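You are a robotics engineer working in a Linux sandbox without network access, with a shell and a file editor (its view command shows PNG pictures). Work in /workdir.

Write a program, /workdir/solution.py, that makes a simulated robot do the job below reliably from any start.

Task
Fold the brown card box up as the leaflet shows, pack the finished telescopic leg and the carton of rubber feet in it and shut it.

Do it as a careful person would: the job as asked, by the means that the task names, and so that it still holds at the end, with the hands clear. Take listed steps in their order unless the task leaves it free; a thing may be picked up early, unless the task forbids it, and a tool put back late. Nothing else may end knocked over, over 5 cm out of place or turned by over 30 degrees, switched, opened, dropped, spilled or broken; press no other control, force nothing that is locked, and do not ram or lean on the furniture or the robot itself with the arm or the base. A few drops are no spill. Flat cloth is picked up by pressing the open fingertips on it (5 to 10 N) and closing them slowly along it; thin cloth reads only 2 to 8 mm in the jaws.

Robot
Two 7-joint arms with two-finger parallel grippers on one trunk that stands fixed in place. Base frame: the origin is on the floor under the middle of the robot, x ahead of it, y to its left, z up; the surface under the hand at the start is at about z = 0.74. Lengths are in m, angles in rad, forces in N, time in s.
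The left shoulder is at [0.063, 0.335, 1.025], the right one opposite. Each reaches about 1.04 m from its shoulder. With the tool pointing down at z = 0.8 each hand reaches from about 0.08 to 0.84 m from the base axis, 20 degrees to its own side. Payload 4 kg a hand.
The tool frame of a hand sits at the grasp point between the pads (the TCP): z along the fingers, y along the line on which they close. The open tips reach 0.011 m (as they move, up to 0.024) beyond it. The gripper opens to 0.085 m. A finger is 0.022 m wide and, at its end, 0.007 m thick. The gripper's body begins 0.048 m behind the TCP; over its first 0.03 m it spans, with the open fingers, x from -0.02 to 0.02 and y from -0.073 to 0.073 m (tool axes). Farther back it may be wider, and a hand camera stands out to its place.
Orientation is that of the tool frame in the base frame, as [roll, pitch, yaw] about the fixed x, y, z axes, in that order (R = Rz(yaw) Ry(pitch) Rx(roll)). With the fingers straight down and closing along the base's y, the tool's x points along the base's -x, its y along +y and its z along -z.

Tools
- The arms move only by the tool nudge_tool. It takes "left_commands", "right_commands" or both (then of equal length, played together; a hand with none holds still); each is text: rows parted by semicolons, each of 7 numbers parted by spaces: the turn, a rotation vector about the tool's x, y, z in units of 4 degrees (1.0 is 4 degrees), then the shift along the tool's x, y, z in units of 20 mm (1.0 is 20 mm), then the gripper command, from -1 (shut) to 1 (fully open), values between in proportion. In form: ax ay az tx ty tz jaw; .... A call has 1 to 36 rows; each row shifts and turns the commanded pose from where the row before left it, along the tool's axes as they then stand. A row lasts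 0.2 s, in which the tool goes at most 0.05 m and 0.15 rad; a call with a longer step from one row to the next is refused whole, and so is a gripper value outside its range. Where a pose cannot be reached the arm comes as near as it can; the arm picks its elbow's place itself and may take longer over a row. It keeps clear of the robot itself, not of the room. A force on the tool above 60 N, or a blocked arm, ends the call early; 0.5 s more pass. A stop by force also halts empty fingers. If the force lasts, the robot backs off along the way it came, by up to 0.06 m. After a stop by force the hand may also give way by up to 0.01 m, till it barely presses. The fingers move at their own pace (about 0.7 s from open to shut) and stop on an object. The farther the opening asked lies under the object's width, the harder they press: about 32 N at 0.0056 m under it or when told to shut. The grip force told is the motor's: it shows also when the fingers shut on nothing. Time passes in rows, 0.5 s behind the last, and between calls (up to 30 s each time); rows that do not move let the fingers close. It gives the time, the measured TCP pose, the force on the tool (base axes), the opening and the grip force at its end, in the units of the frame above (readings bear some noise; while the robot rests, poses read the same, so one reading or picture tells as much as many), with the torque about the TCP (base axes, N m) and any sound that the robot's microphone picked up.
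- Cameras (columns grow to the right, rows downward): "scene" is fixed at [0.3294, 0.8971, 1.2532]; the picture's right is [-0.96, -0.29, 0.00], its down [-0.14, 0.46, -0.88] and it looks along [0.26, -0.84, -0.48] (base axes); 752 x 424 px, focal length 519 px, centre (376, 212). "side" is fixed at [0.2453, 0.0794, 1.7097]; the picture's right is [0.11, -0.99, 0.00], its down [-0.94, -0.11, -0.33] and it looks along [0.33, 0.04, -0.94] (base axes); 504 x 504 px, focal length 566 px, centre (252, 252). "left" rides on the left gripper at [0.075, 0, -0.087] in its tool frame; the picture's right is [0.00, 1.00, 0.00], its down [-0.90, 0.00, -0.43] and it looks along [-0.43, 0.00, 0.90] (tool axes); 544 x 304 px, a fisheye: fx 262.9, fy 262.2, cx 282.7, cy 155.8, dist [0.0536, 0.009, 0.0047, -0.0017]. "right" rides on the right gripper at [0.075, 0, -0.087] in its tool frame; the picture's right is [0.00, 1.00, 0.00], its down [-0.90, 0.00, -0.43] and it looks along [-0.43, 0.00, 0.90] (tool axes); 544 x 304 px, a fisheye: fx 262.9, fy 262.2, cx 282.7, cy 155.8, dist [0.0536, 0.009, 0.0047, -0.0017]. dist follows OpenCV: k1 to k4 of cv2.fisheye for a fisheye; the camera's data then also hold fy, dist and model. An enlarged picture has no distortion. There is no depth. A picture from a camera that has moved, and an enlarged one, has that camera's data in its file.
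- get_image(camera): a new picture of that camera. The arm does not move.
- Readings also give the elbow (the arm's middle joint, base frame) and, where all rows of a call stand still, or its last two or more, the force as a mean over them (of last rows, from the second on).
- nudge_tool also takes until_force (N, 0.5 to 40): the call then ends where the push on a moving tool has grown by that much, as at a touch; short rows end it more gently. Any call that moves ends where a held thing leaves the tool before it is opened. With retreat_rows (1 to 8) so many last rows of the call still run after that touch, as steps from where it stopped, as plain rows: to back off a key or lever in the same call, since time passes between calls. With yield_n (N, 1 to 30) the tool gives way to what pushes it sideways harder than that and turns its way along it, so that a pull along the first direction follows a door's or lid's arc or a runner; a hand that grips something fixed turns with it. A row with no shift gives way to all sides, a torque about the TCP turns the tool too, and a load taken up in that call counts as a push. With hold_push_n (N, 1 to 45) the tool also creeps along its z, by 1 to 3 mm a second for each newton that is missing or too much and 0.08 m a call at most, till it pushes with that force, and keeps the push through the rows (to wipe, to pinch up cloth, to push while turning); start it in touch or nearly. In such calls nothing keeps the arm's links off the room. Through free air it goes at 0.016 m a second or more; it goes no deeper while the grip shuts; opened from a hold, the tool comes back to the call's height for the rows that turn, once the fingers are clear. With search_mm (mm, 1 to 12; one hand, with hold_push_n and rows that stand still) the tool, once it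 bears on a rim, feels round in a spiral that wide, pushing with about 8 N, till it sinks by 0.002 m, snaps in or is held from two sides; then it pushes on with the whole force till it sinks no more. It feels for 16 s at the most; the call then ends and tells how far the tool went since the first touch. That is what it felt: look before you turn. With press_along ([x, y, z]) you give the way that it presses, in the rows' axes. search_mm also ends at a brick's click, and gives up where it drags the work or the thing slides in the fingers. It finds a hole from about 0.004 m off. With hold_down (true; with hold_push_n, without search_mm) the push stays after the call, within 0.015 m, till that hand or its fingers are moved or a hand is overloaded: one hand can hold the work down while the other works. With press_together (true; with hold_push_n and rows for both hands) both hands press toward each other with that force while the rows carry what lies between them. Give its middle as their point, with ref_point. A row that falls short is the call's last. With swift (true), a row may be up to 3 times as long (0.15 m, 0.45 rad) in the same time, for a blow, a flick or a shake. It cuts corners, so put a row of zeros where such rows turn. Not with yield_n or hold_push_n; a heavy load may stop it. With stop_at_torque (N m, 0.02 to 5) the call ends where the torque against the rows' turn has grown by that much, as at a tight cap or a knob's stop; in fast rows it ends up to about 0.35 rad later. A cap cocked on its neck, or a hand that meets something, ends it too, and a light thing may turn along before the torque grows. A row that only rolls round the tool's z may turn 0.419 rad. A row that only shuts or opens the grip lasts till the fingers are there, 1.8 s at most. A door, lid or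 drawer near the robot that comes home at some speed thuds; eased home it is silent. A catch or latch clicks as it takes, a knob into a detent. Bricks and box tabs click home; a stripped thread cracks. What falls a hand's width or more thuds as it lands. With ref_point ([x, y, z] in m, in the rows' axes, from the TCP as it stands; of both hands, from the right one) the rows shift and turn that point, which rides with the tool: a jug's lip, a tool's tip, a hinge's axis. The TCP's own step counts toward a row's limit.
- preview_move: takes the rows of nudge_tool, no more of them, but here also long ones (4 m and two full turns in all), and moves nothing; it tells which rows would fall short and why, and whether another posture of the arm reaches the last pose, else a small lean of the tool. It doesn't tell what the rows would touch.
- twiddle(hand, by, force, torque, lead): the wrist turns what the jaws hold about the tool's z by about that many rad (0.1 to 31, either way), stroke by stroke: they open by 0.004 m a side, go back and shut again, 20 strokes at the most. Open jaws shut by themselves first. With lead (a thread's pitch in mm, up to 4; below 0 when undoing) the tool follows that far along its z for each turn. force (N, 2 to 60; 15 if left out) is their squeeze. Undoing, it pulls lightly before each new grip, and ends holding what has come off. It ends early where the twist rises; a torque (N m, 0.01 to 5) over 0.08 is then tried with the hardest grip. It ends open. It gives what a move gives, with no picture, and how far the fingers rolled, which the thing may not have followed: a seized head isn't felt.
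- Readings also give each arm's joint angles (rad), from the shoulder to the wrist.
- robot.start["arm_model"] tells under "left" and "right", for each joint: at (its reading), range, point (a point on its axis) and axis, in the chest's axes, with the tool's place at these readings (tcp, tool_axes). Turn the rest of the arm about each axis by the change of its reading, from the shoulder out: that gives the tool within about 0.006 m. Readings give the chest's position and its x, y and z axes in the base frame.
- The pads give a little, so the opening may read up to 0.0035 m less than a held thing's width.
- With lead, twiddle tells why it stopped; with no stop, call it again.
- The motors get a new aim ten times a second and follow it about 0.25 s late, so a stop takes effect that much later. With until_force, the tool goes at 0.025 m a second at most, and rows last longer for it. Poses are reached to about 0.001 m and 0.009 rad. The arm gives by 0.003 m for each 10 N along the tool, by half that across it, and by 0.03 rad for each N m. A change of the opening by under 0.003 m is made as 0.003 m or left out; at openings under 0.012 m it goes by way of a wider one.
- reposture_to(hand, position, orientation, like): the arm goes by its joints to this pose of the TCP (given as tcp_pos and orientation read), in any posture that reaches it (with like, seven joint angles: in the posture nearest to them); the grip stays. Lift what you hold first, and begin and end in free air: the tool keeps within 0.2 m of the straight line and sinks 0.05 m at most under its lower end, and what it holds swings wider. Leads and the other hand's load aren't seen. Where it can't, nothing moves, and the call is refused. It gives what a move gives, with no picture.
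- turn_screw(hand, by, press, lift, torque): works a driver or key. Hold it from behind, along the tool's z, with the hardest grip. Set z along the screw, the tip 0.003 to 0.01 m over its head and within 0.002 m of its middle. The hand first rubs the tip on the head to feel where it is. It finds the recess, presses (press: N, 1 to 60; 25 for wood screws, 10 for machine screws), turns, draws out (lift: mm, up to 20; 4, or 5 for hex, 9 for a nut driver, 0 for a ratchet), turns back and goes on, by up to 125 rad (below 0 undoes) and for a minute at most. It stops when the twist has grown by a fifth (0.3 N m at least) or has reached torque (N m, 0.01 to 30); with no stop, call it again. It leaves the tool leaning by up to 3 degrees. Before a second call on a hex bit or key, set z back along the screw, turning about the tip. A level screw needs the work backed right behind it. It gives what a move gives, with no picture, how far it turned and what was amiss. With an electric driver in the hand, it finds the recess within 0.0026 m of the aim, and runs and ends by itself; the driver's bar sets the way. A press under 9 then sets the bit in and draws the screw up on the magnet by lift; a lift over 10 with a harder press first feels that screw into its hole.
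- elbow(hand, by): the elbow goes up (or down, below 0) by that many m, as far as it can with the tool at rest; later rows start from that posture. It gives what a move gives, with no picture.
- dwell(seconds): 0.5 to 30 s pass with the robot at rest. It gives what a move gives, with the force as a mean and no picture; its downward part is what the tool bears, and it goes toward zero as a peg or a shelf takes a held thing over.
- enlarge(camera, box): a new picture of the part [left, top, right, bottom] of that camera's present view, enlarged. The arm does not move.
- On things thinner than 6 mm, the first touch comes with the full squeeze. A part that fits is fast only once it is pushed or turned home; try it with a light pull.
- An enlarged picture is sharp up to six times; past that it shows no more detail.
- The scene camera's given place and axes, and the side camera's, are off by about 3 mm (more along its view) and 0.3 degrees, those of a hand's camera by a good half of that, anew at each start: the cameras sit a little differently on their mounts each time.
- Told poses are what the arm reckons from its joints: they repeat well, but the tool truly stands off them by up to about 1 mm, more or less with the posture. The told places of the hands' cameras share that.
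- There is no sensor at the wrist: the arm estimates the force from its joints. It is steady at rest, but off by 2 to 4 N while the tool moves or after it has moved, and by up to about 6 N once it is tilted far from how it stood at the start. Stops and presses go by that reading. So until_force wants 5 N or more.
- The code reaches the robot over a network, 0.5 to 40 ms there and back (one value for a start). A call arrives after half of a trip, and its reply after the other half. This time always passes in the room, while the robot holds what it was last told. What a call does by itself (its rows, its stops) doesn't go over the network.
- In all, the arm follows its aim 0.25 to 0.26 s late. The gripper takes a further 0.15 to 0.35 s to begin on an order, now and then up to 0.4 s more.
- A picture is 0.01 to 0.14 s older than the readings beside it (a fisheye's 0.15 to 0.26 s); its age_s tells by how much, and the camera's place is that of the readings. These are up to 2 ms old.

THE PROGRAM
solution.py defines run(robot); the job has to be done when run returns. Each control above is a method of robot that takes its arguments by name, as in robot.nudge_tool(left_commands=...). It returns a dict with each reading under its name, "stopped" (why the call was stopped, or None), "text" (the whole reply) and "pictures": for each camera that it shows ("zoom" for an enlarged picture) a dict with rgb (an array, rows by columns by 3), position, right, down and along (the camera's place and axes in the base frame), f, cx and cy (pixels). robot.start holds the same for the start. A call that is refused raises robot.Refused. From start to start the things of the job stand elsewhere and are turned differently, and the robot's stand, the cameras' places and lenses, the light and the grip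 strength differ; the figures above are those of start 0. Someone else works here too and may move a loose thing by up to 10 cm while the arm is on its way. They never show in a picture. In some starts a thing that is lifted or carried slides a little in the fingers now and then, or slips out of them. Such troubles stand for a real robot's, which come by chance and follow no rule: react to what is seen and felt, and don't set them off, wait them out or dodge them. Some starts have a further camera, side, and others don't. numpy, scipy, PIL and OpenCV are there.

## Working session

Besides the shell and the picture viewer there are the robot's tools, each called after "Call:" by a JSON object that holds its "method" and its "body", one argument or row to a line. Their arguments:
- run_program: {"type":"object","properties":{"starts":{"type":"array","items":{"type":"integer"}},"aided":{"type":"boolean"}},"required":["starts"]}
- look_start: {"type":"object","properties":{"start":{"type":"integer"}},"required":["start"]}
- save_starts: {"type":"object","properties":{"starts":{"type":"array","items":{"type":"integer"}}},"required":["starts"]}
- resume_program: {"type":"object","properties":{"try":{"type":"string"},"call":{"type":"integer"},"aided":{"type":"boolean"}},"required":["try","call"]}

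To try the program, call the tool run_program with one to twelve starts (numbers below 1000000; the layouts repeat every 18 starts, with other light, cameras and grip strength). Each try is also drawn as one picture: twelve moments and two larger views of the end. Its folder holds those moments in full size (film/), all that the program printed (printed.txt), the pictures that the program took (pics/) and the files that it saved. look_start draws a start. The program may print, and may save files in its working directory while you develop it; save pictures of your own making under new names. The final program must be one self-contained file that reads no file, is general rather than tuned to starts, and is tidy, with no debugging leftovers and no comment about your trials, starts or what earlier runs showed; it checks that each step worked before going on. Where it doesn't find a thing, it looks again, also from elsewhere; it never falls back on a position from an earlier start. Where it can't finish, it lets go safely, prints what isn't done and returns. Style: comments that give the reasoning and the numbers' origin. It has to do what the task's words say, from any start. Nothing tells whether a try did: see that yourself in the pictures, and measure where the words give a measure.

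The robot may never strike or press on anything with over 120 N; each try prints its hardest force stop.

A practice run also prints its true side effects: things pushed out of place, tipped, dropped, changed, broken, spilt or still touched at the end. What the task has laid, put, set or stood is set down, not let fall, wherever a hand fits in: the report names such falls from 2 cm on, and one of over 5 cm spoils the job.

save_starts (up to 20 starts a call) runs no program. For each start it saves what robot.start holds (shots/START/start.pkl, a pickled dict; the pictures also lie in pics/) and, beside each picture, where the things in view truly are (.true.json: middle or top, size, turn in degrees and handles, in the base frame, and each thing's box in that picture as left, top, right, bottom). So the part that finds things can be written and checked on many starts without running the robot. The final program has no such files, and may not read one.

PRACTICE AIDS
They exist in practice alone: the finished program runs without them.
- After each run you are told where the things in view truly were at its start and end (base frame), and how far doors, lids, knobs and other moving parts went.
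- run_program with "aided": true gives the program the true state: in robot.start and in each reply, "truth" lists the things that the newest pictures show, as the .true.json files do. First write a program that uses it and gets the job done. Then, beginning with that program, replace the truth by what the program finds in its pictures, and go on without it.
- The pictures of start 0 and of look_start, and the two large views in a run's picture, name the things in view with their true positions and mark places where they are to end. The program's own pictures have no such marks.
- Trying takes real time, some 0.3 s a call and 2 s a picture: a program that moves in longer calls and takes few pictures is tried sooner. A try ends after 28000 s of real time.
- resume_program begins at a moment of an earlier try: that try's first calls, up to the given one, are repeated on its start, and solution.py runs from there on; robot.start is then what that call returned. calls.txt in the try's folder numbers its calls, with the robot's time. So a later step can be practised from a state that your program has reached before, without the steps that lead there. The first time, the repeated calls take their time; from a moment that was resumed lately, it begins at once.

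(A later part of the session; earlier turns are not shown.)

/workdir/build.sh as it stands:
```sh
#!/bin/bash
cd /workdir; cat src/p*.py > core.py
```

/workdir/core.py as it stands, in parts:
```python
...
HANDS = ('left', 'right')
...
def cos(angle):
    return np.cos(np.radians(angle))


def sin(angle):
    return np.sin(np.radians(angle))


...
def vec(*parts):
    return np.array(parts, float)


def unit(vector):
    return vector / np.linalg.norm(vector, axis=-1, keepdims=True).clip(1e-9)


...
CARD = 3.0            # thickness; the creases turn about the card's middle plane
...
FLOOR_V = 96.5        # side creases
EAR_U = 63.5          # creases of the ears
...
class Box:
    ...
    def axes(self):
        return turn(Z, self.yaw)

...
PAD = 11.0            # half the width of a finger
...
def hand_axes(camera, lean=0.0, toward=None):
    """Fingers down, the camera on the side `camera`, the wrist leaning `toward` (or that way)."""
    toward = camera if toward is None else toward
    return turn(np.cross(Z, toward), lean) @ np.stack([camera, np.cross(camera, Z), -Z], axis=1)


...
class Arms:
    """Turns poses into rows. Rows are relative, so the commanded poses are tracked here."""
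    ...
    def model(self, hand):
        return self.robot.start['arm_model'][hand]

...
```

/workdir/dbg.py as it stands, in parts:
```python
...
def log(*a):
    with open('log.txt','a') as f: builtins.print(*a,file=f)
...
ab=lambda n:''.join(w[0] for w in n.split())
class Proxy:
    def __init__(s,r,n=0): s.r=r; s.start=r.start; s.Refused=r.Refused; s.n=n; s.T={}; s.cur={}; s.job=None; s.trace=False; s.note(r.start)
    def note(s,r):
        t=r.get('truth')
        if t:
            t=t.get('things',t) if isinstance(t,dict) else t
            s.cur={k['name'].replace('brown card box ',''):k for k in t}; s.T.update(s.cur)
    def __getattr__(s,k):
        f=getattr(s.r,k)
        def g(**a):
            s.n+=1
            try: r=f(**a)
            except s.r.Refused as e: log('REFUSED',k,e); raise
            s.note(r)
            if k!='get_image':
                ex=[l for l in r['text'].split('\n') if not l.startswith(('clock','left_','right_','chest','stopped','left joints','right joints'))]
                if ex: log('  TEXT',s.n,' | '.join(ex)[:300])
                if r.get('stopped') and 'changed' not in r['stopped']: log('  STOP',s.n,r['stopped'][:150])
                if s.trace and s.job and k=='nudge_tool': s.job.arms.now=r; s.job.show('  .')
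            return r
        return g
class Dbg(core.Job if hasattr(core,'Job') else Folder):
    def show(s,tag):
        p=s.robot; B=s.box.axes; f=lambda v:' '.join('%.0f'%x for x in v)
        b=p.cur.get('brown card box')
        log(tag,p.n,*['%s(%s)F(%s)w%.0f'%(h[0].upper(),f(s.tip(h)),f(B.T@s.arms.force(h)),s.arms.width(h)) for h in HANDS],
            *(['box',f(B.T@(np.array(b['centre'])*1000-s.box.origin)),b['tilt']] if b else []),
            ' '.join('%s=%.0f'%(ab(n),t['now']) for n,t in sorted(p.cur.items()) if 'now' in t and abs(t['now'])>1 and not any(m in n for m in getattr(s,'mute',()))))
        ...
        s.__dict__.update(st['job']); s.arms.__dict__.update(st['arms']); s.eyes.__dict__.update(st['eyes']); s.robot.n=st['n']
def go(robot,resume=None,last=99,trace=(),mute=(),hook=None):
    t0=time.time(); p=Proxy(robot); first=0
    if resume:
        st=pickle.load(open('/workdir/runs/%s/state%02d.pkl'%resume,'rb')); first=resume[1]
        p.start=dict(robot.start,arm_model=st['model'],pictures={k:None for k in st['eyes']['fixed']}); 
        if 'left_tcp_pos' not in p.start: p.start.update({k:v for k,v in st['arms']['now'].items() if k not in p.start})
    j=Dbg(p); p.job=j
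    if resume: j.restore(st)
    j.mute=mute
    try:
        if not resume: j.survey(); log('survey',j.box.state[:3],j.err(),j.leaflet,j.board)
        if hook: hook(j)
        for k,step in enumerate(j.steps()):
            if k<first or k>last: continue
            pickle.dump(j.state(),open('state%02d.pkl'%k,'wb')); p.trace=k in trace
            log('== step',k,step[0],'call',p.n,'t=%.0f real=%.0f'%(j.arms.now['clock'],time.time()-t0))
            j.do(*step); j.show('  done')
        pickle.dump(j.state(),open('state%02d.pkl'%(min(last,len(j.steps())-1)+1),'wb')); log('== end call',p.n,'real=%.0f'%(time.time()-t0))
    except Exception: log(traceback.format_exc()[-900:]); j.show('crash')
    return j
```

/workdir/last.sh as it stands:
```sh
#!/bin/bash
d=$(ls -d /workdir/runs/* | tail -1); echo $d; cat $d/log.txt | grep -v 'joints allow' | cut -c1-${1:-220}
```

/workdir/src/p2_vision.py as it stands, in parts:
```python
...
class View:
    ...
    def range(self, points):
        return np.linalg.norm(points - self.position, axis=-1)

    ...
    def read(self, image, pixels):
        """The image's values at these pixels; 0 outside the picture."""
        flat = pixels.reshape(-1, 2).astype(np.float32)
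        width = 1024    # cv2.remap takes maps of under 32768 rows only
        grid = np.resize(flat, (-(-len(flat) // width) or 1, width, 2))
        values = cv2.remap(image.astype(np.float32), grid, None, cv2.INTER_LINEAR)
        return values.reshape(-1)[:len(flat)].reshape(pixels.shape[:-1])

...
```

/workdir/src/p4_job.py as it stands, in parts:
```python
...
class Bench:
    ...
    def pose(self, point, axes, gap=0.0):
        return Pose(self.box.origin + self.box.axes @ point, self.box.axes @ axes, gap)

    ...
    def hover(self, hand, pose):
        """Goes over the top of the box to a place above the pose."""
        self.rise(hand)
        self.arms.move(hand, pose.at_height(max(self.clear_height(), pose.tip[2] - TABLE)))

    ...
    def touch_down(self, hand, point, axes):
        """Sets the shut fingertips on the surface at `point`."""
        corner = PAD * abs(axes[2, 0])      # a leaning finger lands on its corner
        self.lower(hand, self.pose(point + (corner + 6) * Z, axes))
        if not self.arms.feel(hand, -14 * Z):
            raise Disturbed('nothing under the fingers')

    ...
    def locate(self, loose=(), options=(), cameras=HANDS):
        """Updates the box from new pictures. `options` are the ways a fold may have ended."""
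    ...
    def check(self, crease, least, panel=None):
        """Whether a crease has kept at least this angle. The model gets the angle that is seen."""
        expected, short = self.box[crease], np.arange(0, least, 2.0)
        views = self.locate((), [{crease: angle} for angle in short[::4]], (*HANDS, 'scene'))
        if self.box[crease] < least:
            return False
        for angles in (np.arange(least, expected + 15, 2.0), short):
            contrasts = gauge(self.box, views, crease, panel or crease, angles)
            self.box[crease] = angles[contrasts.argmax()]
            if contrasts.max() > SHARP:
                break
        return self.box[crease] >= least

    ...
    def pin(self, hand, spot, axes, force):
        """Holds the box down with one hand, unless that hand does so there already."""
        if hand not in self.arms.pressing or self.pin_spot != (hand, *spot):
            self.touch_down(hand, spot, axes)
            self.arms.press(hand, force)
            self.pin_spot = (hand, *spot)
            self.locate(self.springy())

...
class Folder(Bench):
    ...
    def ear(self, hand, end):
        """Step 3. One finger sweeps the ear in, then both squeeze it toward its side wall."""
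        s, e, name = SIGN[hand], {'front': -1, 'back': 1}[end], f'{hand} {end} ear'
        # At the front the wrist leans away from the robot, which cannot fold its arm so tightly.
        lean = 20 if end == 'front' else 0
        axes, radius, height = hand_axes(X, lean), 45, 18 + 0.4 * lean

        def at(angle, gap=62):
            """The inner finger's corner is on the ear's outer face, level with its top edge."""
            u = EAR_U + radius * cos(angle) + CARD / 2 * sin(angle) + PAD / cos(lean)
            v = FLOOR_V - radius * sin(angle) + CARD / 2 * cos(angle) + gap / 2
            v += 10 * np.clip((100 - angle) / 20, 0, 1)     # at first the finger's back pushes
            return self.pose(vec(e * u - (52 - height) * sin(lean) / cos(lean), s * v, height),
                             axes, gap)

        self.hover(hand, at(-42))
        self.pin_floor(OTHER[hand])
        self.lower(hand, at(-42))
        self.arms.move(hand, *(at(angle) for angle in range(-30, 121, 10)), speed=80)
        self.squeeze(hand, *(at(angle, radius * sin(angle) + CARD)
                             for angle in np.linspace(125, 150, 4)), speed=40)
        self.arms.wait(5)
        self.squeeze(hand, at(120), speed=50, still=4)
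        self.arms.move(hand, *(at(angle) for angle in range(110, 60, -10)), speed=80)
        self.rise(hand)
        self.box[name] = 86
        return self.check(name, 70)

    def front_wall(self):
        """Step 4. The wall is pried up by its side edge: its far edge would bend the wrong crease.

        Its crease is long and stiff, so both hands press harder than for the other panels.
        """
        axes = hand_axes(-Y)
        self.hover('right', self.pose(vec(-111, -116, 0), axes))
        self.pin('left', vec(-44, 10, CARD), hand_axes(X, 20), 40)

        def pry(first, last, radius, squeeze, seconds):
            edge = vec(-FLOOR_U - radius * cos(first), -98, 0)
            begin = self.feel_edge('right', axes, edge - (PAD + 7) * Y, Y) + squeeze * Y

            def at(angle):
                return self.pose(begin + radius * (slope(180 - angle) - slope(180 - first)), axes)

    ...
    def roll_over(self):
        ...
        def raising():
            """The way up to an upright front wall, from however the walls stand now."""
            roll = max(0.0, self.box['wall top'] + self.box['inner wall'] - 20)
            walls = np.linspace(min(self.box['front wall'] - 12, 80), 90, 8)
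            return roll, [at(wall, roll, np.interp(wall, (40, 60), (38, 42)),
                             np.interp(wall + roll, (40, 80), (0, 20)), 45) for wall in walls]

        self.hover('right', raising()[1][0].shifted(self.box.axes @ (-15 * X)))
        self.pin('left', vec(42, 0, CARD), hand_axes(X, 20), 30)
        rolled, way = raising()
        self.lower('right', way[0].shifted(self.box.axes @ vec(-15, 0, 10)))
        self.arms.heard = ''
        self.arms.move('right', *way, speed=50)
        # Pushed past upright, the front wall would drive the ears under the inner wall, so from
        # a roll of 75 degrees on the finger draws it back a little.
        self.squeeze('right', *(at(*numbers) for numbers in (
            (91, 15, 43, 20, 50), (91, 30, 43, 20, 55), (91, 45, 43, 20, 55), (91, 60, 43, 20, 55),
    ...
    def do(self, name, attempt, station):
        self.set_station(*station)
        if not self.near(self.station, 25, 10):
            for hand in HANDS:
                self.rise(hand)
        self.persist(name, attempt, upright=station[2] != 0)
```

```bash
cd /workdir && cat runs/045_start8/log.txt | tail -12; ./last.sh; sed -n 56,100p steps.py
```

```text
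Traceback (most recent call last):
  File "/workdir/dbg.py", line 88, in go
    pickle.dump(j.state(),open('state%02d.pkl'%k,'wb')); p.trace=k in trace
    ~~~~~~~~~~~^^^^^^^^^^^^^^^^^^^^^^^^^^^^^^^^^^^^^^^^
AttributeError: Can't get local object 'hook.<locals>.chk'

crash 97 L(-1 123 90)F(2 1 -1)w0 R(-0 -47 6)F(-5 -3 24)w0 box -1 -1 1 0 ls=5
/workdir/runs/046_start8
Traceback (most recent call last):
  File "/workdir/dbg.py", line 88, in go
    pickle.dump(j.state(),open('state%02d.pkl'%k,'wb')); p.trace=k in trace
    ~~~~~~~~~~~^^^^^^^^^^^^^^^^^^^^^^^^^^^^^^^^^^^^^^^^
AttributeError: Can't get local object 'hook.<locals>.chk'

crash 97 L(-1 123 90)F(2 1 -1)w0 R(-0 -47 6)F(-5 -3 24)w0 box 0 0 1 0 lfe=-18 ls=87
def ear(g,sg,e,phi=150):
    h=HAND[sg]; R=tool(-Z,X); G=62; z=18; r=45
    def P(a,gap):
        a_=np.radians(a); cu=r*np.cos(a_)+1.5*np.sin(a_); cv=-r*np.sin(a_)+1.5*np.cos(a_)
        back=10*np.clip((100-a)/20,0,1)
        return g.T((e*(63.5+cu+11),sg*(96.5+cv+back+gap/2),z),R,gap)
    p0=P(-42,G); g.mv(h,[(p0[0]+[0,0,0.075],*p0[1:]),p0])
    g.mv(h,[P(a,G) for a in range(-30,91,10)],v=0.08); g.show('ear90')
    g.mv(h,[P(a,G) for a in range(100,121,10)],v=0.08); g.show('ear120')
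    gap=lambda a:r*np.sin(np.radians(a))+3
    g.mv(h,[P(a,gap(a)) for a in np.linspace(125,phi,4)],v=0.04); g.wait(5); g.show('ear150')
    g.mv(h,[P(120,G)],v=0.05,pad=3)
    g.mv(h,[P(a,G) for a in range(110,60,-10)],v=0.08); g.up(h,80); g.show('free')
def edgepry(g,h,R,hinge,rad,push,r,a0,angles,press):
    """hinge: point at the end of the crease; rad: flat direction of panel; push: toward the card"""
    p=np.array(hinge,float)+rad*r*c(a0)-push*18; p[2]=0
    g.mv(h,[g.T(p+Z*max(g.tipat(h)[2],25),R),g.T(p+Z*7,R)])
    g.mv(h,g.T(p-Z*6,R),until_force=6,v=0.01)
    g.rel(h,(0,0,0.3)); g.rel(h,push*20,until_force=5,v=0.01); g.show('edge')
    p0=g.tipat(h)+push*press
    P=lambda a:g.T(p0+rad*r*(c(a)-c(a0))+Z*r*(sn(a)-sn(a0)),R)
    g.mv(h,P(a0),v=0.02)
    g.mv(h,[P(a) for a in angles],v=0.025); g.show('pry')
    return P
def rollpose(g,th,rho,r,tau,gap,v=0):
    d=lambda a:np.array([-c(a),0,sn(a)])
    a=th+rho; p=np.array([-66.5,v,1.5])+53.2*d(th)+6.3*d(th+rho/2)+r*d(a)+1.5*d(a-90)
    y=np.array([c(tau),0,sn(tau)]); k=np.clip((190-a-tau)/20,0,1)
    return g.T(p-y*(gap/2+7*k),rax(Y,-tau)@tool(-Z,-Y),gap)

def front(g):
    R=tool(-Z,-Y); h='right'
    g.mv('right',[g.T((0,-30,90),holdR(-1)),g.T((-111,-116,110),R)])
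    HR=tool(rax(Y,20)@-Z,X)
    g.hold('left',-44,10,HR,40); g.see(1)
    P=edgepry(g,h,R,(-66.5,-98,0),-X,Y,47,0,(5,10,15,20,25,30),12); g.wait(2)
    g.mv(h,[P(a) for a in (20,10)],v=0.04); g.rel(h,-Y*19,v=0.04); g.show('set'); g.see()
    P=edgepry(g,h,R,(-66.5,-98,0),-X,Y,44,6,range(10,81,5),11)
    g.wait(4)
    g.mv(h,[P(a) for a in (70,60,50,45)],v=0.04); g.rel(h,-Y*19,v=0.04); g.show('set')
    g.up('left',30); g.mv('left',[g.T((42,0,30),HR),g.T((42,0,14),HR)])
    g.mv('left',g.T((42,0,-5),HR),until_force=8,v=0.015)
    g.mv('left',(None,None),pad=4,hold_push_n=30,hold_down=True,press_along=list(g.cmd['left'][1].T@[0,0,-1.]))
    g.see(1)
```

```bash
cd /workdir && python3 - <<'E'
p='dbg.py'; s=open(p).read()
s=s.replace("def go(robot,resume=None,last=99,trace=(),mute=(),hook=None):\n","""def go(robot,resume=None,last=99,trace=(),mute=(),hook=None,fine=0):
    if fine:
        mv=core.Arms.move
        def move(self,hand,*way,**o):
            if len(way)<=fine or 'until_force' in o: return mv(self,hand,*way,**o)
            for k in range(0,len(way),fine): mv(self,hand,*way[k:k+fine],**o)
        core.Arms.move=move
""")
open(p,'w').write(s)
E
cat > solution.py <<'E'
import sys; sys.path.insert(0,'/workdir')
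from dbg import go
def run(robot): go(robot,resume=('044_start8',2),last=2,trace=(2,),fine=2,mute=('right','back'))
E
```

```text
(no output)
```

Call:
{"method": "resume_program", "body": {
  "try": "044_start8",
  "call": 97,
  "aided": true
}}

```text
start 8: the program ran to its end; ended at 282 s after 86 calls; force stops 0; side effects: spares box is still touched; picture: runs/047_start8/film.png
truly, at the start (base frame, m): brown card box middle [0.463, 0.151, 0.741], turned -81.0 degrees; finished telescopic leg middle [0.431, -0.073, 0.76], turned 3.0 degrees; brown card box inside top [0.465, 0.151, 0.743], turned -81.0 degrees; carton of rubber feet middle [0.43, -0.136, 0.76], turned 3.0 degrees; brown card box left back ear middle [0.535, 0.287, 0.741], turned to 0.0 degrees (shut 90.0, open 0.0); brown card box left side middle [0.444, 0.273, 0.741], turned to 0.0 degrees (shut 90.0, open 0.0); order board middle [0.439, -0.105, 0.752], turned -87.0 degrees; brown card box left lid wing middle [0.628, 0.289, 0.741], turned to 0.0 degrees (shut 90.0, open 0.0); brown card box left front ear middle [0.353, 0.258, 0.741], turned to -0.0 degrees (shut 90.0, open 0.0); brown card box back wall middle [0.555, 0.165, 0.741], turned to -0.0 degrees (shut 90.0, open 0.0); brown card box right side middle [0.482, 0.029, 0.741], turned to 0.0 degrees (shut 90.0, open 0.0); brown card box lid middle [0.642, 0.179, 0.741], turned to -0.0 degrees (shut 90.0, open 0.0); brown card box right back ear middle [0.573, 0.043, 0.741], turned to 0.0 degrees (shut 90.0, open 0.0); brown card box right front ear middle [0.39, 0.015, 0.741], turned to -0.0 degrees (shut 90.0, open 0.0); brown card box front wall middle [0.371, 0.137, 0.741], turned to -0.0 degrees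 (shut 90.0, open 0.0); brown card box lid flap middle [0.724, 0.191, 0.741], turned to 0.0 degrees (shut 90.0, open 0.0)
truly, at the end (base frame, m): brown card box middle [0.48, 0.194, 0.741], turned -94.0 degrees; finished telescopic leg middle [0.431, -0.073, 0.76], turned 3.0 degrees; brown card box inside top [0.481, 0.193, 0.743], turned -94.0 degrees; carton of rubber feet middle [0.43, -0.136, 0.76], turned 3.0 degrees; brown card box right side middle [0.472, 0.095, 0.768], turned to 85.3 degrees (shut 90.0, open 0.0); brown card box left front ear middle [0.42, 0.268, 0.77], turned to 86.7 degrees (shut 90.0, open 0.0); brown card box right back ear middle [0.563, 0.082, 0.767], turned to -12.2 degrees (shut 90.0, open 0.0); brown card box right front ear middle [0.38, 0.096, 0.767], turned to -12.2 degrees (shut 90.0, open 0.0); brown card box back wall middle [0.573, 0.186, 0.741], turned to 0.1 degrees (shut 90.0, open 0.0); brown card box front wall middle [0.387, 0.201, 0.742], turned to 0.0 degrees (shut 90.0, open 0.0); brown card box left side middle [0.487, 0.292, 0.768], turned to 85.9 degrees (shut 90.0, open 0.0); brown card box wall top middle [0.357, 0.203, 0.742], turned to 0.5 degrees (shut 90.0, open 0.0); brown card box inner wall middle [0.327, 0.205, 0.742], turned to -0.0 degrees (shut 90.0, open 0.0); brown card box left back ear middle [0.579, 0.294, 0.767], turned to -17.7 degrees (shut 90.0, open 0.0); brown card box lid middle [0.66, 0.18, 0.742], turned to -0.0 degrees (shut 90.0, open 0.0); brown card box right lid wing middle [0.655, 0.068, 0.742], turned to 0.1 degrees (shut 90.0, open 0.0)
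truly, parts that move: brown card box left back ear turns from 90 (shut) to 0 (open) degrees: 0 at the start, -17.8 to 0 on the way, -17.7 at the end; brown card box left side turns from 90 (shut) to 0 (open) degrees: 0 at the start, 0 to 93.9 on the way, 85.9 at the end; brown card box left lid wing turns from 90 (shut) to 0 (open) degrees: 0 at the start, -0.3 to 0 on the way, -0.1 at the end; brown card box left front ear turns from 90 (shut) to 0 (open) degrees: -0 at the start, -17.9 to 147.7 on the way, 86.7 at the end; brown card box back wall turns from 90 (shut) to 0 (open) degrees: -0 at the start, -0 to 0.1 on the way, 0.1 at the end; brown card box right side turns from 90 (shut) to 0 (open) degrees: 0 at the start, 0 to 85.6 on the way, 85.3 at the end; brown card box lid turns from 90 (shut) to 0 (open) degrees: -0 at the start, -0.1 to -0 on the way, -0 at the end; brown card box right back ear turns from 90 (shut) to 0 (open) degrees: 0 at the start, -12.3 to 0 on the way, -12.2 at the end
```

```bash
cd /workdir && ./last.sh | head -34
```

```text
/workdir/runs/047_start8
== step 2 left front ear in call 97 t=170 real=0
  . 98 L(-117 169 90)F(0 0 1)w62 R(0 -46 6)F(-6 -4 25)w0 box 0 0 1 0 lfe=-18 ls=87
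  . 99 L(-117 169 90)F(1 2 2)w62 R(0 -46 6)F(-6 -4 25)w0 box 0 0 1 0 lfe=-18 ls=87
  . 100 L(-116 169 26)F(0 0 1)w62 R(0 -46 6)F(-5 -4 25)w0 box 0 0 1 0 lfe=-18 ls=87
  . 101 L(-125 155 26)F(1 1 -0)w62 R(0 -46 6)F(-5 -4 25)w0 box 0 0 1 0 lfe=-10 ls=87
  . 102 L(-129 139 26)F(-1 3 -0)w62 R(0 -46 6)F(-5 -3 25)w0 box 0 0 1 0 lfe=4 ls=88
  . 103 L(-127 124 26)F(1 -1 0)w62 R(1 -46 6)F(-5 -4 25)w0 box 0 0 1 0 lfe=18 ls=92
  . 104 L(-120 111 26)F(-3 4 -1)w62 R(1 -46 6)F(-5 -3 25)w0 box 0 0 1 0 lfe=33 ls=94
  . 105 L(-109 100 27)F(-4 1 3)w62 R(1 -46 6)F(-5 -3 25)w0 box 0 0 1 0 lfe=51 ls=92
  . 106 L(-93 94 27)F(-1 -1 1)w62 R(1 -46 6)F(-5 -3 25)w0 box 0 0 1 0 lfe=77 ls=92
  . 107 L(-80 83 26)F(-5 0 2)w62 R(1 -46 6)F(-5 -3 24)w0 box 1 -0 1 0 lfe=94 ls=93
  . 108 L(-67 87 28)F(-9 -2 4)w63 R(5 -44 6)F(1 2 23)w0 box 9 2 1 0 lfe=94 ls=94
  . 109 L(-64 80 27)F(-8 2 5)w42 R(6 -44 6)F(2 2 23)w0 box 11 3 1 0 lfe=94 ls=94
  STOP 110 stopped in row 1 (left hand): the held thing left the tool; the commanded pose is now the measured one
  . 110 L(-58 80 28)F(-1 0 0)w36 R(8 -44 6)F(3 1 25)w0 box 15 2 1 0 lfe=94 ls=94
  . 111 L(-58 80 27)F(-7 -0 6)w36 R(8 -44 6)F(3 1 25)w0 box 15 2 1 0 lfe=94 ls=94
  . 112 L(-54 80 27)F(-7 -4 7)w32 R(8 -43 6)F(4 3 24)w0 box 18 2 1 0 lfe=94 ls=94
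  . 113 L(-49 84 26)F(-8 -3 4)w26 R(8 -42 6)F(4 5 25)w0 box 21 3 1 0 lfe=94 ls=93
  . 115 L(-63 88 26)F(-1 1 1)w62 R(8 -42 6)F(4 4 25)w0 box 21 3 1 0 lfe=79 ls=91
  . 116 L(-78 83 25)F(-0 1 2)w62 R(8 -42 6)F(4 4 25)w0 box 21 3 1 0 lfe=55 ls=88
  . 117 L(-94 93 26)F(-1 -2 0)w62 R(8 -42 6)F(4 4 25)w0 box 21 3 1 0 lfe=55 ls=88
  . 118 L(-101 96 26)F(-1 -0 0)w62 R(8 -42 6)F(4 4 25)w0 box 21 3 1 0 lfe=55 ls=88
  . 119 L(-101 96 89)F(-1 -1 -2)w62 R(8 -42 6)F(4 4 25)w0 box 21 3 1 0 lfe=55 ls=88
  loc 125 [495.4 191.   -9.2] err [0.8 0.1 0.1] hits 366 0.99 x6 lfe 86/55
PRINT left front ear in: the box has moved
  . 126 L(-138 68 89)F(1 -2 -1)w62 R(-13 -55 15)F(-1 1 -1)w0 box -6 -5 2 0 lfe=55 ls=87
  . 127 L(-138 68 89)F(0 -1 -1)w62 R(-14 -55 91)F(-2 0 -1)w0 box -6 -5 2 0 lfe=55 ls=87
  . 128 L(2 172 199)F(-1 1 -2)w0 R(-14 -55 91)F(-2 0 -1)w0 box -6 -5 2 0 lfe=55 ls=87
  . 129 L(2 172 199)F(-0 1 -1)w0 R(57 -165 200)F(-0 0 0)w0 box -6 -5 2 0 lfe=55 ls=87
  . 135 L(190 113 90)F(-0 -0 -1)w0 R(64 -159 200)F(-0 0 1)w0 box 1 -0 2 0 ls=87
  . 136 L(190 113 90)F(0 -0 -2)w0 R(-14 -46 91)F(-1 1 -0)w0 box 1 -0 2 0 lfe=55 ls=87
  loc 139 [488.1 187.3 350.6] err [-0.5 -0.2 -0.2] hits 258 0.93 x1
  . 140 L(190 112 90)F(-1 1 -1)w0 R(-14 -46 91)F(-1 1 -0)w0 box 1 -0 2 0 lfe=55 ls=87
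```

```bash
cd /workdir && python3 - <<'E'
p='src/p4_job.py'; s=open(p).read()
a=s.index("        # At the front the wrist leans away"); b=s.index("        self.hover(hand, at(-42))")
s=s[:a]+'''
        def at(angle, gap=62):
            """The inner finger's corner is on the ear's outer face, level with its top edge.

            Pushing tips the side inward, and the ear's foot would then catch in the tab's slot.
            So the finger slides up and toward the crease as it goes, and its drag lifts the ear.
            """
            radius, height = (np.interp(angle, (40, 115), ends) for ends in ((52, 45), (12, 26)))
            # This ear is too near the left shoulder for the arm to fold with the hand upright.
            lean = np.interp(angle, (30, 90), (20, 8)) if name == 'left front ear' else 0
            u = EAR_U + radius * cos(angle) + CARD / 2 * sin(angle) + PAD / cos(lean)
            v = FLOOR_V - radius * sin(angle) + CARD / 2 * cos(angle) + gap / 2
            v += 10 * np.clip((100 - angle) / 20, 0, 1)     # at first the finger's back pushes
            return self.pose(vec(e * u - (52 - height) * sin(lean) / cos(lean), s * v, height),
                             hand_axes(X, lean), gap)

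'''+s[b:]
s=s.replace("at(angle, radius * sin(angle) + CARD)","at(angle, 45 * sin(angle) + CARD)")
s=s.replace('''        views = self.locate((), [{crease: angle} for angle in short[::4]], (*HANDS, 'scene'))
''','''        gross = [{crease: angle} for angle in np.arange(0, expected - 20, 8)]
        views = self.locate((), gross, (*HANDS, 'scene'))
''')
open(p,'w').write(s)
E
./build.sh; cat > solution.py <<'E'
import sys; sys.path.insert(0,'/workdir')
from dbg import go
def run(robot): go(robot,resume=('044_start8',2),last=6,trace=(2,6),fine=2,mute=('right','back'))
E
```

```text
(no output)
```

Call:
{"method": "resume_program", "body": {
  "try": "044_start8",
  "call": 97,
  "aided": true
}}

```text
start 8: the program ran to its end; ended at 379 s after 156 calls; force stops 0; side effects: spares box is still touched; picture: runs/048_start8/film.png
truly, at the start (base frame, m): brown card box middle [0.463, 0.151, 0.741], turned -81.0 degrees; finished telescopic leg middle [0.431, -0.073, 0.76], turned 3.0 degrees; brown card box inside top [0.465, 0.151, 0.743], turned -81.0 degrees; carton of rubber feet middle [0.43, -0.136, 0.76], turned 3.0 degrees; brown card box left back ear middle [0.535, 0.287, 0.741], turned to 0.0 degrees (shut 90.0, open 0.0); brown card box left side middle [0.444, 0.273, 0.741], turned to 0.0 degrees (shut 90.0, open 0.0); order board middle [0.439, -0.105, 0.752], turned -87.0 degrees; brown card box left lid wing middle [0.628, 0.289, 0.741], turned to 0.0 degrees (shut 90.0, open 0.0); brown card box left front ear middle [0.353, 0.258, 0.741], turned to -0.0 degrees (shut 90.0, open 0.0); brown card box back wall middle [0.555, 0.165, 0.741], turned to -0.0 degrees (shut 90.0, open 0.0); brown card box right side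 middle [0.482, 0.029, 0.741], turned to 0.0 degrees (shut 90.0, open 0.0); brown card box lid middle [0.642, 0.179, 0.741], turned to -0.0 degrees (shut 90.0, open 0.0); brown card box right back ear middle [0.573, 0.043, 0.741], turned to 0.0 degrees (shut 90.0, open 0.0); brown card box right front ear middle [0.39, 0.015, 0.741], turned to -0.0 degrees (shut 90.0, open 0.0); brown card box front wall middle [0.371, 0.137, 0.741], turned to -0.0 degrees (shut 90.0, open 0.0); brown card box lid flap middle [0.724, 0.191, 0.741], turned to 0.0 degrees (shut 90.0, open 0.0)
truly, at the end (base frame, m): brown card box middle [0.48, 0.189, 0.741], turned -89.0 degrees; finished telescopic leg middle [0.431, -0.073, 0.76], turned 3.0 degrees; brown card box inside top [0.481, 0.189, 0.743], turned -89.0 degrees; carton of rubber feet middle [0.43, -0.136, 0.76], turned 3.0 degrees; brown card box front wall middle [0.392, 0.188, 0.758], turned to 38.7 degrees (shut 90.0, open 0.0); brown card box left front ear middle [0.412, 0.258, 0.771], turned to 82.7 degrees (shut 90.0, open 0.0); brown card box wall top middle [0.369, 0.188, 0.777], turned to 0.7 degrees (shut 90.0, open 0.0); brown card box right front ear middle [0.416, 0.119, 0.77], turned to 88.5 degrees (shut 90.0, open 0.0); brown card box left side middle [0.479, 0.288, 0.768], turned to 83.9 degrees (shut 90.0, open 0.0); brown card box inner wall middle [0.346, 0.187, 0.796], turned to -0.0 degrees (shut 90.0, open 0.0); brown card box right side middle [0.48, 0.09, 0.768], turned to 85.6 degrees (shut 90.0, open 0.0); brown card box left back ear middle [0.544, 0.259, 0.771], turned to 86.9 degrees (shut 90.0, open 0.0); brown card box right back ear middle [0.544, 0.12, 0.77], turned to 87.8 degrees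 (shut 90.0, open 0.0); brown card box back wall middle [0.573, 0.189, 0.741], turned to 0.1 degrees (shut 90.0, open 0.0); brown card box lid middle [0.661, 0.19, 0.742], turned to -0.1 degrees (shut 90.0, open 0.0); order board middle [0.439, -0.105, 0.752], turned -87.0 degrees
truly, parts that move: brown card box left back ear turns from 90 (shut) to 0 (open) degrees: 0 at the start, -17.8 to 149 on the way, 86.9 at the end; brown card box left side turns from 90 (shut) to 0 (open) degrees: 0 at the start, 0 to 93.5 on the way, 83.9 at the end; brown card box left lid wing turns from 90 (shut) to 0 (open) degrees: 0 at the start, 0 to 0 on the way, 0 at the end; brown card box left front ear turns from 90 (shut) to 0 (open) degrees: -0 at the start, -17.9 to 153.5 on the way, 82.7 at the end; brown card box back wall turns from 90 (shut) to 0 (open) degrees: -0 at the start, -0 to 0.1 on the way, 0.1 at the end; brown card box right side turns from 90 (shut) to 0 (open) degrees: 0 at the start, 0 to 91.9 on the way, 85.6 at the end; brown card box lid turns from 90 (shut) to 0 (open) degrees: -0 at the start, -0.1 to -0 on the way, -0.1 at the end; brown card box right back ear turns from 90 (shut) to 0 (open) degrees: 0 at the start, -12.3 to 149.6 on the way, 87.8 at the end
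```

```bash
cd /workdir && ./last.sh 150
```

```text
/workdir/runs/048_start8
== step 2 left front ear in call 97 t=170 real=0
  . 98 L(-127 174 90)F(1 1 0)w62 R(0 -46 6)F(-6 -4 25)w0 box 0 0 1 0 lfe=-18 ls=87
  . 99 L(-127 173 90)F(-0 1 0)w62 R(0 -46 6)F(-6 -4 25)w0 box 0 0 1 0 lfe=-18 ls=87
  . 100 L(-127 173 11)F(1 -1 1)w62 R(0 -46 6)F(-6 -4 25)w0 box 0 0 1 0 lfe=-17 ls=87
  . 101 L(-138 156 11)F(1 -1 -0)w62 R(0 -46 6)F(-5 -3 25)w0 box 0 0 1 0 lfe=-11 ls=87
  . 102 L(-141 138 11)F(-1 -1 1)w62 R(0 -46 6)F(-5 -4 25)w0 box 0 0 1 0 lfe=5 ls=88
  . 103 L(-139 121 11)F(1 -1 -1)w62 R(1 -46 6)F(-5 -3 25)w0 box 0 0 1 0 lfe=18 ls=94
  . 104 L(-129 104 12)F(-3 -0 4)w63 R(1 -46 6)F(-5 -3 24)w0 box 1 -0 1 0 lfe=34 ls=93
  . 105 L(-109 95 15)F(-2 -0 0)w62 R(1 -46 6)F(-5 -3 24)w0 box 1 -0 1 0 lfe=57 ls=89
  . 106 L(-89 90 19)F(-1 -0 1)w62 R(1 -46 6)F(-4 -3 24)w0 box 1 -0 1 0 lfe=79 ls=87
  . 107 L(-71 81 23)F(1 0 -0)w62 R(1 -46 6)F(-5 -3 25)w0 box 1 -0 1 0 lfe=97 ls=87
  . 108 L(-57 87 25)F(-1 -2 0)w62 R(1 -46 6)F(-4 -3 24)w0 box 1 -0 1 0 lfe=115 ls=84
  . 109 L(-53 79 25)F(1 -1 -1)w41 R(1 -46 6)F(-4 -3 24)w0 box 1 -0 1 0 lfe=122 ls=89
  . 110 L(-48 80 25)F(0 2 1)w36 R(1 -46 6)F(-4 -3 24)w0 box 1 1 1 0 lfe=130 ls=89
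  . 111 L(-43 83 25)F(-1 2 -0)w30 R(1 -46 6)F(-4 -2 24)w0 box 1 1 1 0 lfe=140 ls=89
  . 112 L(-39 86 25)F(-2 -1 0)w22 R(1 -46 6)F(-4 -2 24)w0 box 1 1 1 0 lfe=154 ls=93
  . 114 L(-56 87 25)F(0 1 1)w62 R(1 -45 6)F(-4 -2 24)w0 box 1 1 1 0 lfe=116 ls=86
  . 115 L(-71 82 23)F(-1 -2 -1)w62 R(1 -45 6)F(-4 -2 24)w0 box 1 1 1 0 lfe=97 ls=86
  . 116 L(-89 90 19)F(-1 0 -0)w62 R(1 -45 6)F(-4 -2 24)w0 box 1 1 1 0 lfe=83 ls=86
  . 117 L(-99 91 17)F(-0 -1 -0)w62 R(1 -45 6)F(-4 -2 24)w0 box 1 1 1 0 lfe=83 ls=86
  . 118 L(-100 92 89)F(0 1 -0)w62 R(1 -45 6)F(-4 -2 24)w0 box 1 1 1 0 lfe=83 ls=86
  loc 122 [475.9 187.6   1.8] err [ 0.7 -0.2  0. ] hits 274 0.99 x1 lfe 86/83
  CHECK left front ear True got 88 true 83 from 62: 26 11 28 23 33 39 48 49 55 55 48 35 25
  done 122 L(-102 91 88)F(-0 -0 0)w62 R(-1 -46 6)F(-4 -2 24)w0 box -1 0 1 0 lfe=83 ls=86
== step 3 left back ear in call 122 t=202 real=17
  loc 147 [476.2 188.2   1.7] err [ 0.4  0.  -0.1] hits 302 0.96 x1 lbe 86/87
  CHECK left back ear True got 84 true 87 from 62: 7 6 9 7 13 28 30 41 39 36 35 23 18
  done 147 L(93 91 88)F(-1 -2 -1)w62 R(-1 -46 6)F(-3 -1 24)w0 box -0 -0 1 0 lfe=83 ls=86
== step 4 right back ear in call 147 t=234 real=34
  loc 157 [475.1 187.1   1.8] err [ 0.3 -0.1  0. ] hits 151 0.98 x1
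  loc 181 [476.4 186.9   1.9] err [ 0.5 -0.5 -0. ] hits 320 0.97 x1 rbe 86/88
  CHECK right back ear True got 84 true 88 from 62: 7 5 11 30 36 36 38 38 35 35 37 21 9
  done 181 L(2 47 6)F(-6 2 24)w0 R(92 -92 88)F(-0 -0 -0)w62 box -0 0 1 0 lfe=83 ls=86
== step 5 right front ear in call 181 t=282 real=57
  loc 206 [476.5 187.1   2.1] err [ 0.3 -0.1  0.3] hits 305 0.97 x1 rfe 84/88
  CHECK right front ear True got 90 true 88 from 62: 36 32 32 32 24 16 21 71 71 80 70 69 41
  done 206 L(2 47 6)F(-5 2 24)w0 R(-93 -91 89)F(-1 1 -1)w62 box -1 -0 1 0 lfe=82 ls=86
== step 6 front wall up call 206 t=314 real=74
  . 207 L(2 47 6)F(-4 1 24)w0 R(-110 -116 90)F(2 0 -0)w0 box -1 -0 1 0 lfe=82 ls=86
  . 208 L(1 47 27)F(-1 -2 -0)w0 R(-110 -115 89)F(2 0 -1)w0 box -1 -0 1 0 lfe=82 ls=86
  . 209 L(0 47 90)F(-0 -0 0)w0 R(-110 -115 89)F(2 0 -1)w0 box -1 -0 1 0 lfe=82 ls=86
  . 210 L(-44 10 90)F(-2 -1 -2)w0 R(-110 -115 89)F(2 0 -1)w0 box -1 -0 1 0 lfe=82 ls=86
  . 211 L(-43 10 12)F(0 -1 -0)w0 R(-110 -115 89)F(2 0 -1)w0 box -1 -0 1 0 lfe=82 ls=86
  . 212 L(-43 10 6)F(-2 -0 2)w0 R(-110 -115 89)F(2 0 -1)w0 box -1 -0 1 0 lfe=82 ls=86
  . 213 L(-43 10 6)F(-10 4 42)w0 R(-110 -116 90)F(2 0 -1)w0 box -1 -0 1 0 lfe=82 ls=86
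  loc 216 [476.1 186.8   2. ] err [-0.1 -0.4  0.2] hits 90 0.96 x1
  . 217 L(-42 10 6)F(-9 3 42)w0 R(-113 -116 90)F(2 -1 -0)w0 box -0 0 1 0 lfe=82 ls=86
  . 218 L(-42 10 6)F(-9 3 41)w0 R(-113 -116 6)F(0 -1 0)w0 box 1 0 1 0 lfe=82 ls=86
  . 219 L(-42 10 6)F(-9 3 41)w0 R(-113 -116 -0)F(1 0 0)w0 box 1 0 1 0 lfe=82 ls=86
  . 220 L(-42 10 6)F(-9 3 41)w0 R(-114 -116 0)F(1 -0 0)w0 box 1 0 1 0 lfe=82 ls=86
  . 221 L(-42 10 6)F(-9 3 41)w0 R(-113 -109 0)F(0 -1 -0)w0 box 1 0 1 0 lfe=82 ls=86
  . 222 L(-42 11 6)F(-8 4 40)w0 R(-113 -108 -0)F(-2 -16 4)w0 box 1 1 1 0 lfe=82 ls=86
  . 223 L(-41 11 6)F(-7 5 40)w0 R(-113 -107 4)F(-1 -14 -3)w0 box 2 1 1 0 fw=5 lfe=82 ls=86
  . 224 L(-41 11 6)F(-8 5 40)w0 R(-112 -106 11)F(-1 -13 -4)w0 box 2 1 1 0 fw=13 lfe=82 ls=86
  . 225 L(-41 11 6)F(-7 5 40)w0 R(-109 -106 18)F(-3 -12 -4)w0 box 2 1 1 0 fw=22 lfe=82 ls=86
  . 227 L(-41 11 6)F(-7 5 40)w0 R(-111 -106 10)F(-2 -13 1)w0 box 2 1 1 0 fw=11 lfe=82 ls=86
  . 228 L(-41 11 6)F(-7 5 40)w0 R(-112 -106 8)F(-2 -13 1)w0 box 2 1 1 0 fw=9 lfe=82 ls=86
  . 229 L(-41 11 6)F(-7 5 40)w0 R(-112 -115 11)F(-0 0 -0)w0 box 2 1 1 0 fw=8 lfe=82 ls=86
  . 230 L(-40 11 6)F(-7 5 40)w0 R(-113 -115 88)F(0 1 -1)w0 box 2 1 1 0 fw=8 lfe=82 ls=86
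  . 231 L(-40 11 6)F(-7 4 40)w0 R(-111 -116 89)F(0 1 -1)w0 box 2 1 1 0 fw=8 lfe=82 ls=86
  . 232 L(-40 11 6)F(-7 4 40)w0 R(-111 -116 6)F(-1 -0 -1)w0 box 2 1 1 0 fw=8 lfe=82 ls=86
  . 233 L(-40 11 6)F(-7 4 40)w0 R(-110 -116 0)F(-1 0 -1)w0 box 2 1 1 0 fw=8 lfe=82 ls=86
  . 234 L(-40 11 6)F(-7 4 40)w0 R(-111 -116 0)F(-1 0 -1)w0 box 2 1 1 0 fw=8 lfe=82 ls=86
  . 235 L(-40 11 6)F(-7 4 40)w0 R(-111 -106 -0)F(-1 -1 0)w0 box 3 1 1 0 fw=8 lfe=82 ls=86
  . 236 L(-40 11 6)F(-6 4 39)w0 R(-111 -106 -0)F(-3 -17 6)w0 box 3 1 1 0 fw=7 lfe=82 ls=86
  . 237 L(-40 11 6)F(-6 5 40)w0 R(-110 -106 3)F(-3 -15 -2)w0 box 3 1 1 0 fw=11 lfe=82 ls=86
  . 238 L(-40 11 6)F(-6 5 40)w0 R(-108 -106 9)F(-3 -14 -4)w0 box 3 1 1 0 fw=19 lfe=82 ls=86
  . 239 L(-40 11 6)F(-6 5 40)w0 R(-106 -106 15)F(-3 -14 -4)w0 box 3 1 1 0 fw=27 lfe=82 ls=86
  . 240 L(-40 11 6)F(-6 5 40)w0 R(-101 -106 22)F(-5 -14 -3)w0 box 3 1 1 0 fw=36 lfe=82 ls=86
  . 241 L(-40 11 6)F(-6 5 39)w0 R(-95 -106 27)F(-6 -15 -1)w0 box 3 1 1 0 fw=46 lfe=83 ls=86
  . 242 L(-40 12 6)F(-6 5 39)w0 R(-89 -106 31)F(-6 -14 -1)w0 box 3 1 1 0 fw=56 lfe=84 ls=85
  . 243 L(-39 12 6)F(-6 5 39)w0 R(-80 -106 35)F(-5 -16 0)w0 box 3 1 1 0 fw=68 lfe=86 ls=84
  . 244 L(-39 12 6)F(-6 5 39)w0 R(-76 -106 36)F(-6 -16 1)w0 box 3 1 1 0 fw=73 lfe=87 ls=84
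  . 246 L(-39 12 6)F(-5 6 40)w0 R(-89 -105 30)F(1 -14 -2)w0 box 3 2 1 0 fw=51 lfe=83 ls=84
  . 247 L(-39 12 6)F(-5 6 39)w0 R(-95 -105 24)F(2 -14 -3)w0 box 3 2 1 0 fw=39 lfe=83 ls=84
  . 248 L(-39 12 6)F(-5 6 39)w0 R(-98 -114 27)F(-0 0 -1)w0 box 3 2 1 0 fw=39 lfe=83 ls=84
  . 249 L(-39 12 6)F(-5 5 40)w0 R(-98 -114 101)F(1 -0 0)w0 box 4 2 1 0 fw=39 lfe=83 ls=84
  loc 253 [479.1 188.4   0.6] err [-0.5 -0.2  0.3] hits 247 0.96 x1 fw 39/39
  CHECK front wall True got 36 true 39 from 13: 22 3 5 5 13 11 12 18 25 29 7 6 12
  done 253 L(-42 9 6)F(-5 5 39)w0 R(-98 -118 100)F(1 -0 0)w0 box 1 1 1 0 fw=39 lfe=83 ls=84
== end call 253 real=110
```

```bash
cd /workdir && grep -n "class Arm" -A32 dev.py | head -60; grep -n "def arms" -A16 dev.py; tail -5 runs/048_start8/calls.txt
```

```text
83:class Arm:
84-    def __init__(s,m,chest,axes):
85-        A=np.array(axes).T
86-        s.at=np.array(m['at']); s.lim=np.array(m['range']); s.pt=np.array(m['point'])@A.T+chest; s.ax=np.array(m['axis'])@A.T
87-        s.ax/=np.linalg.norm(s.ax,axis=1)[:,None]
88-        s.tcp=A@np.array(m['tcp'])+chest; s.R=Rot.from_matrix(A@np.array(m['tool_axes']).T).as_matrix()
89-    def fk(s,q):
90-        Rs=Rot.from_rotvec(s.ax*(np.array(q)-s.at)[:,None]).as_matrix()
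91-        R=np.eye(3); t=np.zeros(3); P=[];A=[]
92-        for i in range(7):
93-            P.append(R@s.pt[i]+t); A.append(R@s.ax[i]); t=t+R@(s.pt[i]-Rs[i]@s.pt[i]); R=R@Rs[i]
94-        return R@s.tcp+t,R@s.R,np.array(P),np.array(A)
95-    def ik(s,p,R,q0,wt=np.array([.3,.3,1,.3,.6,.3,.05]),it=80):
96-        q=np.array(q0,float)
97-        for k in range(it):
98-            p1,R1,P,A=s.fk(q)
99-            e=np.r_[p-p1,0.3*Rot.from_matrix(R@R1.T).as_rotvec()]
100-            J=np.vstack([np.cross(A,p1-P).T,0.3*A.T]); Ji=J.T@np.linalg.inv(J@J.T+1e-5*np.eye(6))
101-            mid=s.lim.mean(1); half=(s.lim[:,1]-s.lim[:,0])/2; x=(q-mid)/half
102-            gr=-(wt*x+2*x**7)*0.3*(k<it-8)
103-            d=Ji@e+gr-Ji@(J@gr); q=np.clip(q+d*min(1,0.4/np.abs(d).max()),s.lim[:,0],s.lim[:,1])
104-        return q,np.linalg.norm(e)
105-    def best(s,p,R):
106-        out=[]
107-        az=np.arctan2(*(p-0.31*R[:,2]-s.pt[1])[[1,0]])*s.ax[0][2]
108-        for j7 in (-2,0,2):
109-            q,e=s.ik(p,R,[az,0.5,0,1.5,0,1.2,j7],it=50)
110-            x=(q-s.lim.mean(1))/((s.lim[:,1]-s.lim[:,0])/2)
111-            out.append((e*1000+np.abs(x).max()+0.3*abs(x[2]),tuple(q)))
112-        return np.array(min(out)[1]),min(out)[0]
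113-def arms():
114-    import pickle
115-    st=pickle.load(open('/workdir/shots/0/start.pkl','rb'))
113:def arms():
114-    import pickle
115-    st=pickle.load(open('/workdir/shots/0/start.pkl','rb'))
116-    return {h:Arm(st['arm_model'][h],np.array(st['chest position']),st['chest axes']) for h in H}
117-ARM=arms()
118-def repose(s,h,p,R,q=None):
119-    if q is None: q,c=ARM[h].best(p,R)
120-    r=s.take(s.r.reposture_to(hand=h,position=[float(x) for x in p],orientation=[float(x) for x in Rot.from_matrix(R).as_euler('xyz')],like=[float(x) for x in q]))
121-    s.cmd[h]=(np.array(p),R)
122-    print('  repose',h,q.round(2),np.array(r[h+'_joint angles']).round(2),r['stopped'],((s.pose(h)[0]-p)*1000).round(1))
123-Rig.repose=repose
124-def links(s,h):
125-    p,R,P,A=ARM[h].fk(s.last[h+'_joint angles']); return np.array([P[1],P[3],P[5],p])
126-def segd(a,b):
127-    t=np.linspace(0,1,25)[:,None]; A=a[0]+t*(a[1]-a[0]); B=b[0]+t*(b[1]-b[0]); return np.linalg.norm(A[:,None]-B[None],axis=2).min()
128-def gap(s):
129-    L,R=links(s,'left'),links(s,'right'); D=np.array([[segd(L[i:i+2],R[j:j+2]) for j in range(3)] for i in range(3)])
--
131:def arms_(s,tag=''):
132-    print(tag,*['%s q%s e%s'%(h[0],np.round(s.last[h+'_joint angles'],2),np.round(s.last[h+'_elbow'],2)) for h in H],'D',(gap(s)*1000).round().astype(int).tolist())
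133-Rig.arms=arms_
249 378.2 s nudge_tool
250 379.2 s dwell
251 379.2 s get_image
252 379.3 s get_image
253 379.3 s get_image
```

```bash
cd /workdir && python3 - <<'E'
p='dbg.py'; s=open(p).read()
s=s.replace("class Proxy:","""def fk(m,q):
    ax=np.array(m['axis']); pt=np.array(m['point']); Rs=Rotation.from_rotvec(unit(ax)*(np.array(q)-m['at'])[:,None]).as_matrix(); R=np.eye(3); t=np.zeros(3); P=[]
    for i in range(7): P.append(R@pt[i]+t); t=t+R@(pt[i]-Rs[i]@pt[i]); R=R@Rs[i]
    tcp=R@m['tcp']+t; return np.array([P[1],P[3],P[5],tcp+(P[5]-tcp)*0.35])*1000
def margins(model,r):
    t=np.linspace(0,1,16)[:,None]; L={}; jm=(9,'')
    for h in HANDS:
        q=np.array(r[h+'_joint angles']); P=fk(model[h],q); L[h]=np.vstack([a+t*(b-a) for a,b in zip(P,P[1:])]); lim=np.array(model[h]['range'])
        d=np.minimum(q-lim[:,0],lim[:,1]-q); jm=min(jm,(d.min(),'%sj%d'%(h[0],d.argmin()+1)))
    return dict(gap=(np.linalg.norm(L['left'][:,None]-L['right'][None],axis=2).min(),''),joint=(jm[0]*57.3,jm[1]),elbowy=(r['right_elbow'][1]*1000,''),j6=(min(abs(r[h+'_joint angles'][5]) for h in HANDS)*57.3,''))
class Proxy:""")
s=s.replace("s.trace=False; s.note(r.start)","s.trace=False; s.worst={}; s.note(r.start)")
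s=s.replace("            if k!='get_image':\n","""            if k not in ('get_image','enlarge'):
                s.m=margins(s.start['arm_model'],r)
                for key,v in s.m.items(): s.worst[key]=min(s.worst.get(key,(1e9,)),(*v,s.n))
""")
s=s.replace("j.do(*step); j.show('  done')","p.worst={}; j.do(*step); j.show('  done'); log('  worst',*['%s %.0f%s@%d'%(a,*b) for a,b in p.worst.items()])")
s=s.replace("            *(['box'","            'g%.0f'%p.m['gap'][0] if p.trace and hasattr(p,'m') else '',\n            *(['box'")
open(p,'w').write(s)
p='src/p4_job.py'; s=open(p).read()
s=s.replace("self.pin('left', vec(42, 0, CARD), hand_axes(X, 20), 30)","self.pin_tray(42, 30)")
s=s.replace("self.pin('left', vec(-44, 10, CARD), hand_axes(X, 20), 40)","self.pin_tray(-44, 40)")
s=s.replace('''    def front_wall(self):''','''    def pin_tray(self, u, force):
        """The left wrist leans ahead and to the left, or its forearm would cross the right hand."""
        self.pin('left', vec(u, -5, CARD), hand_axes(X, 25, unit(vec(4, 3, 0))), force)

    def front_wall(self):''')
s=s.replace('''        corner = PAD * abs(axes[2, 0])      # a leaning finger lands on its corner''','''        corner = PAD * abs(axes[2, 0]) + 7 * abs(axes[2, 1])    # leaning fingers land on a corner''')
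open(p,'w').write(s)
E
./build.sh; cat > solution.py <<'E'
import sys; sys.path.insert(0,'/workdir')
from dbg import go
def run(robot): go(robot,resume=('048_start8',7),last=8,trace=(7,8),fine=2,mute=('back',))
E
```

```text
(no output)
```

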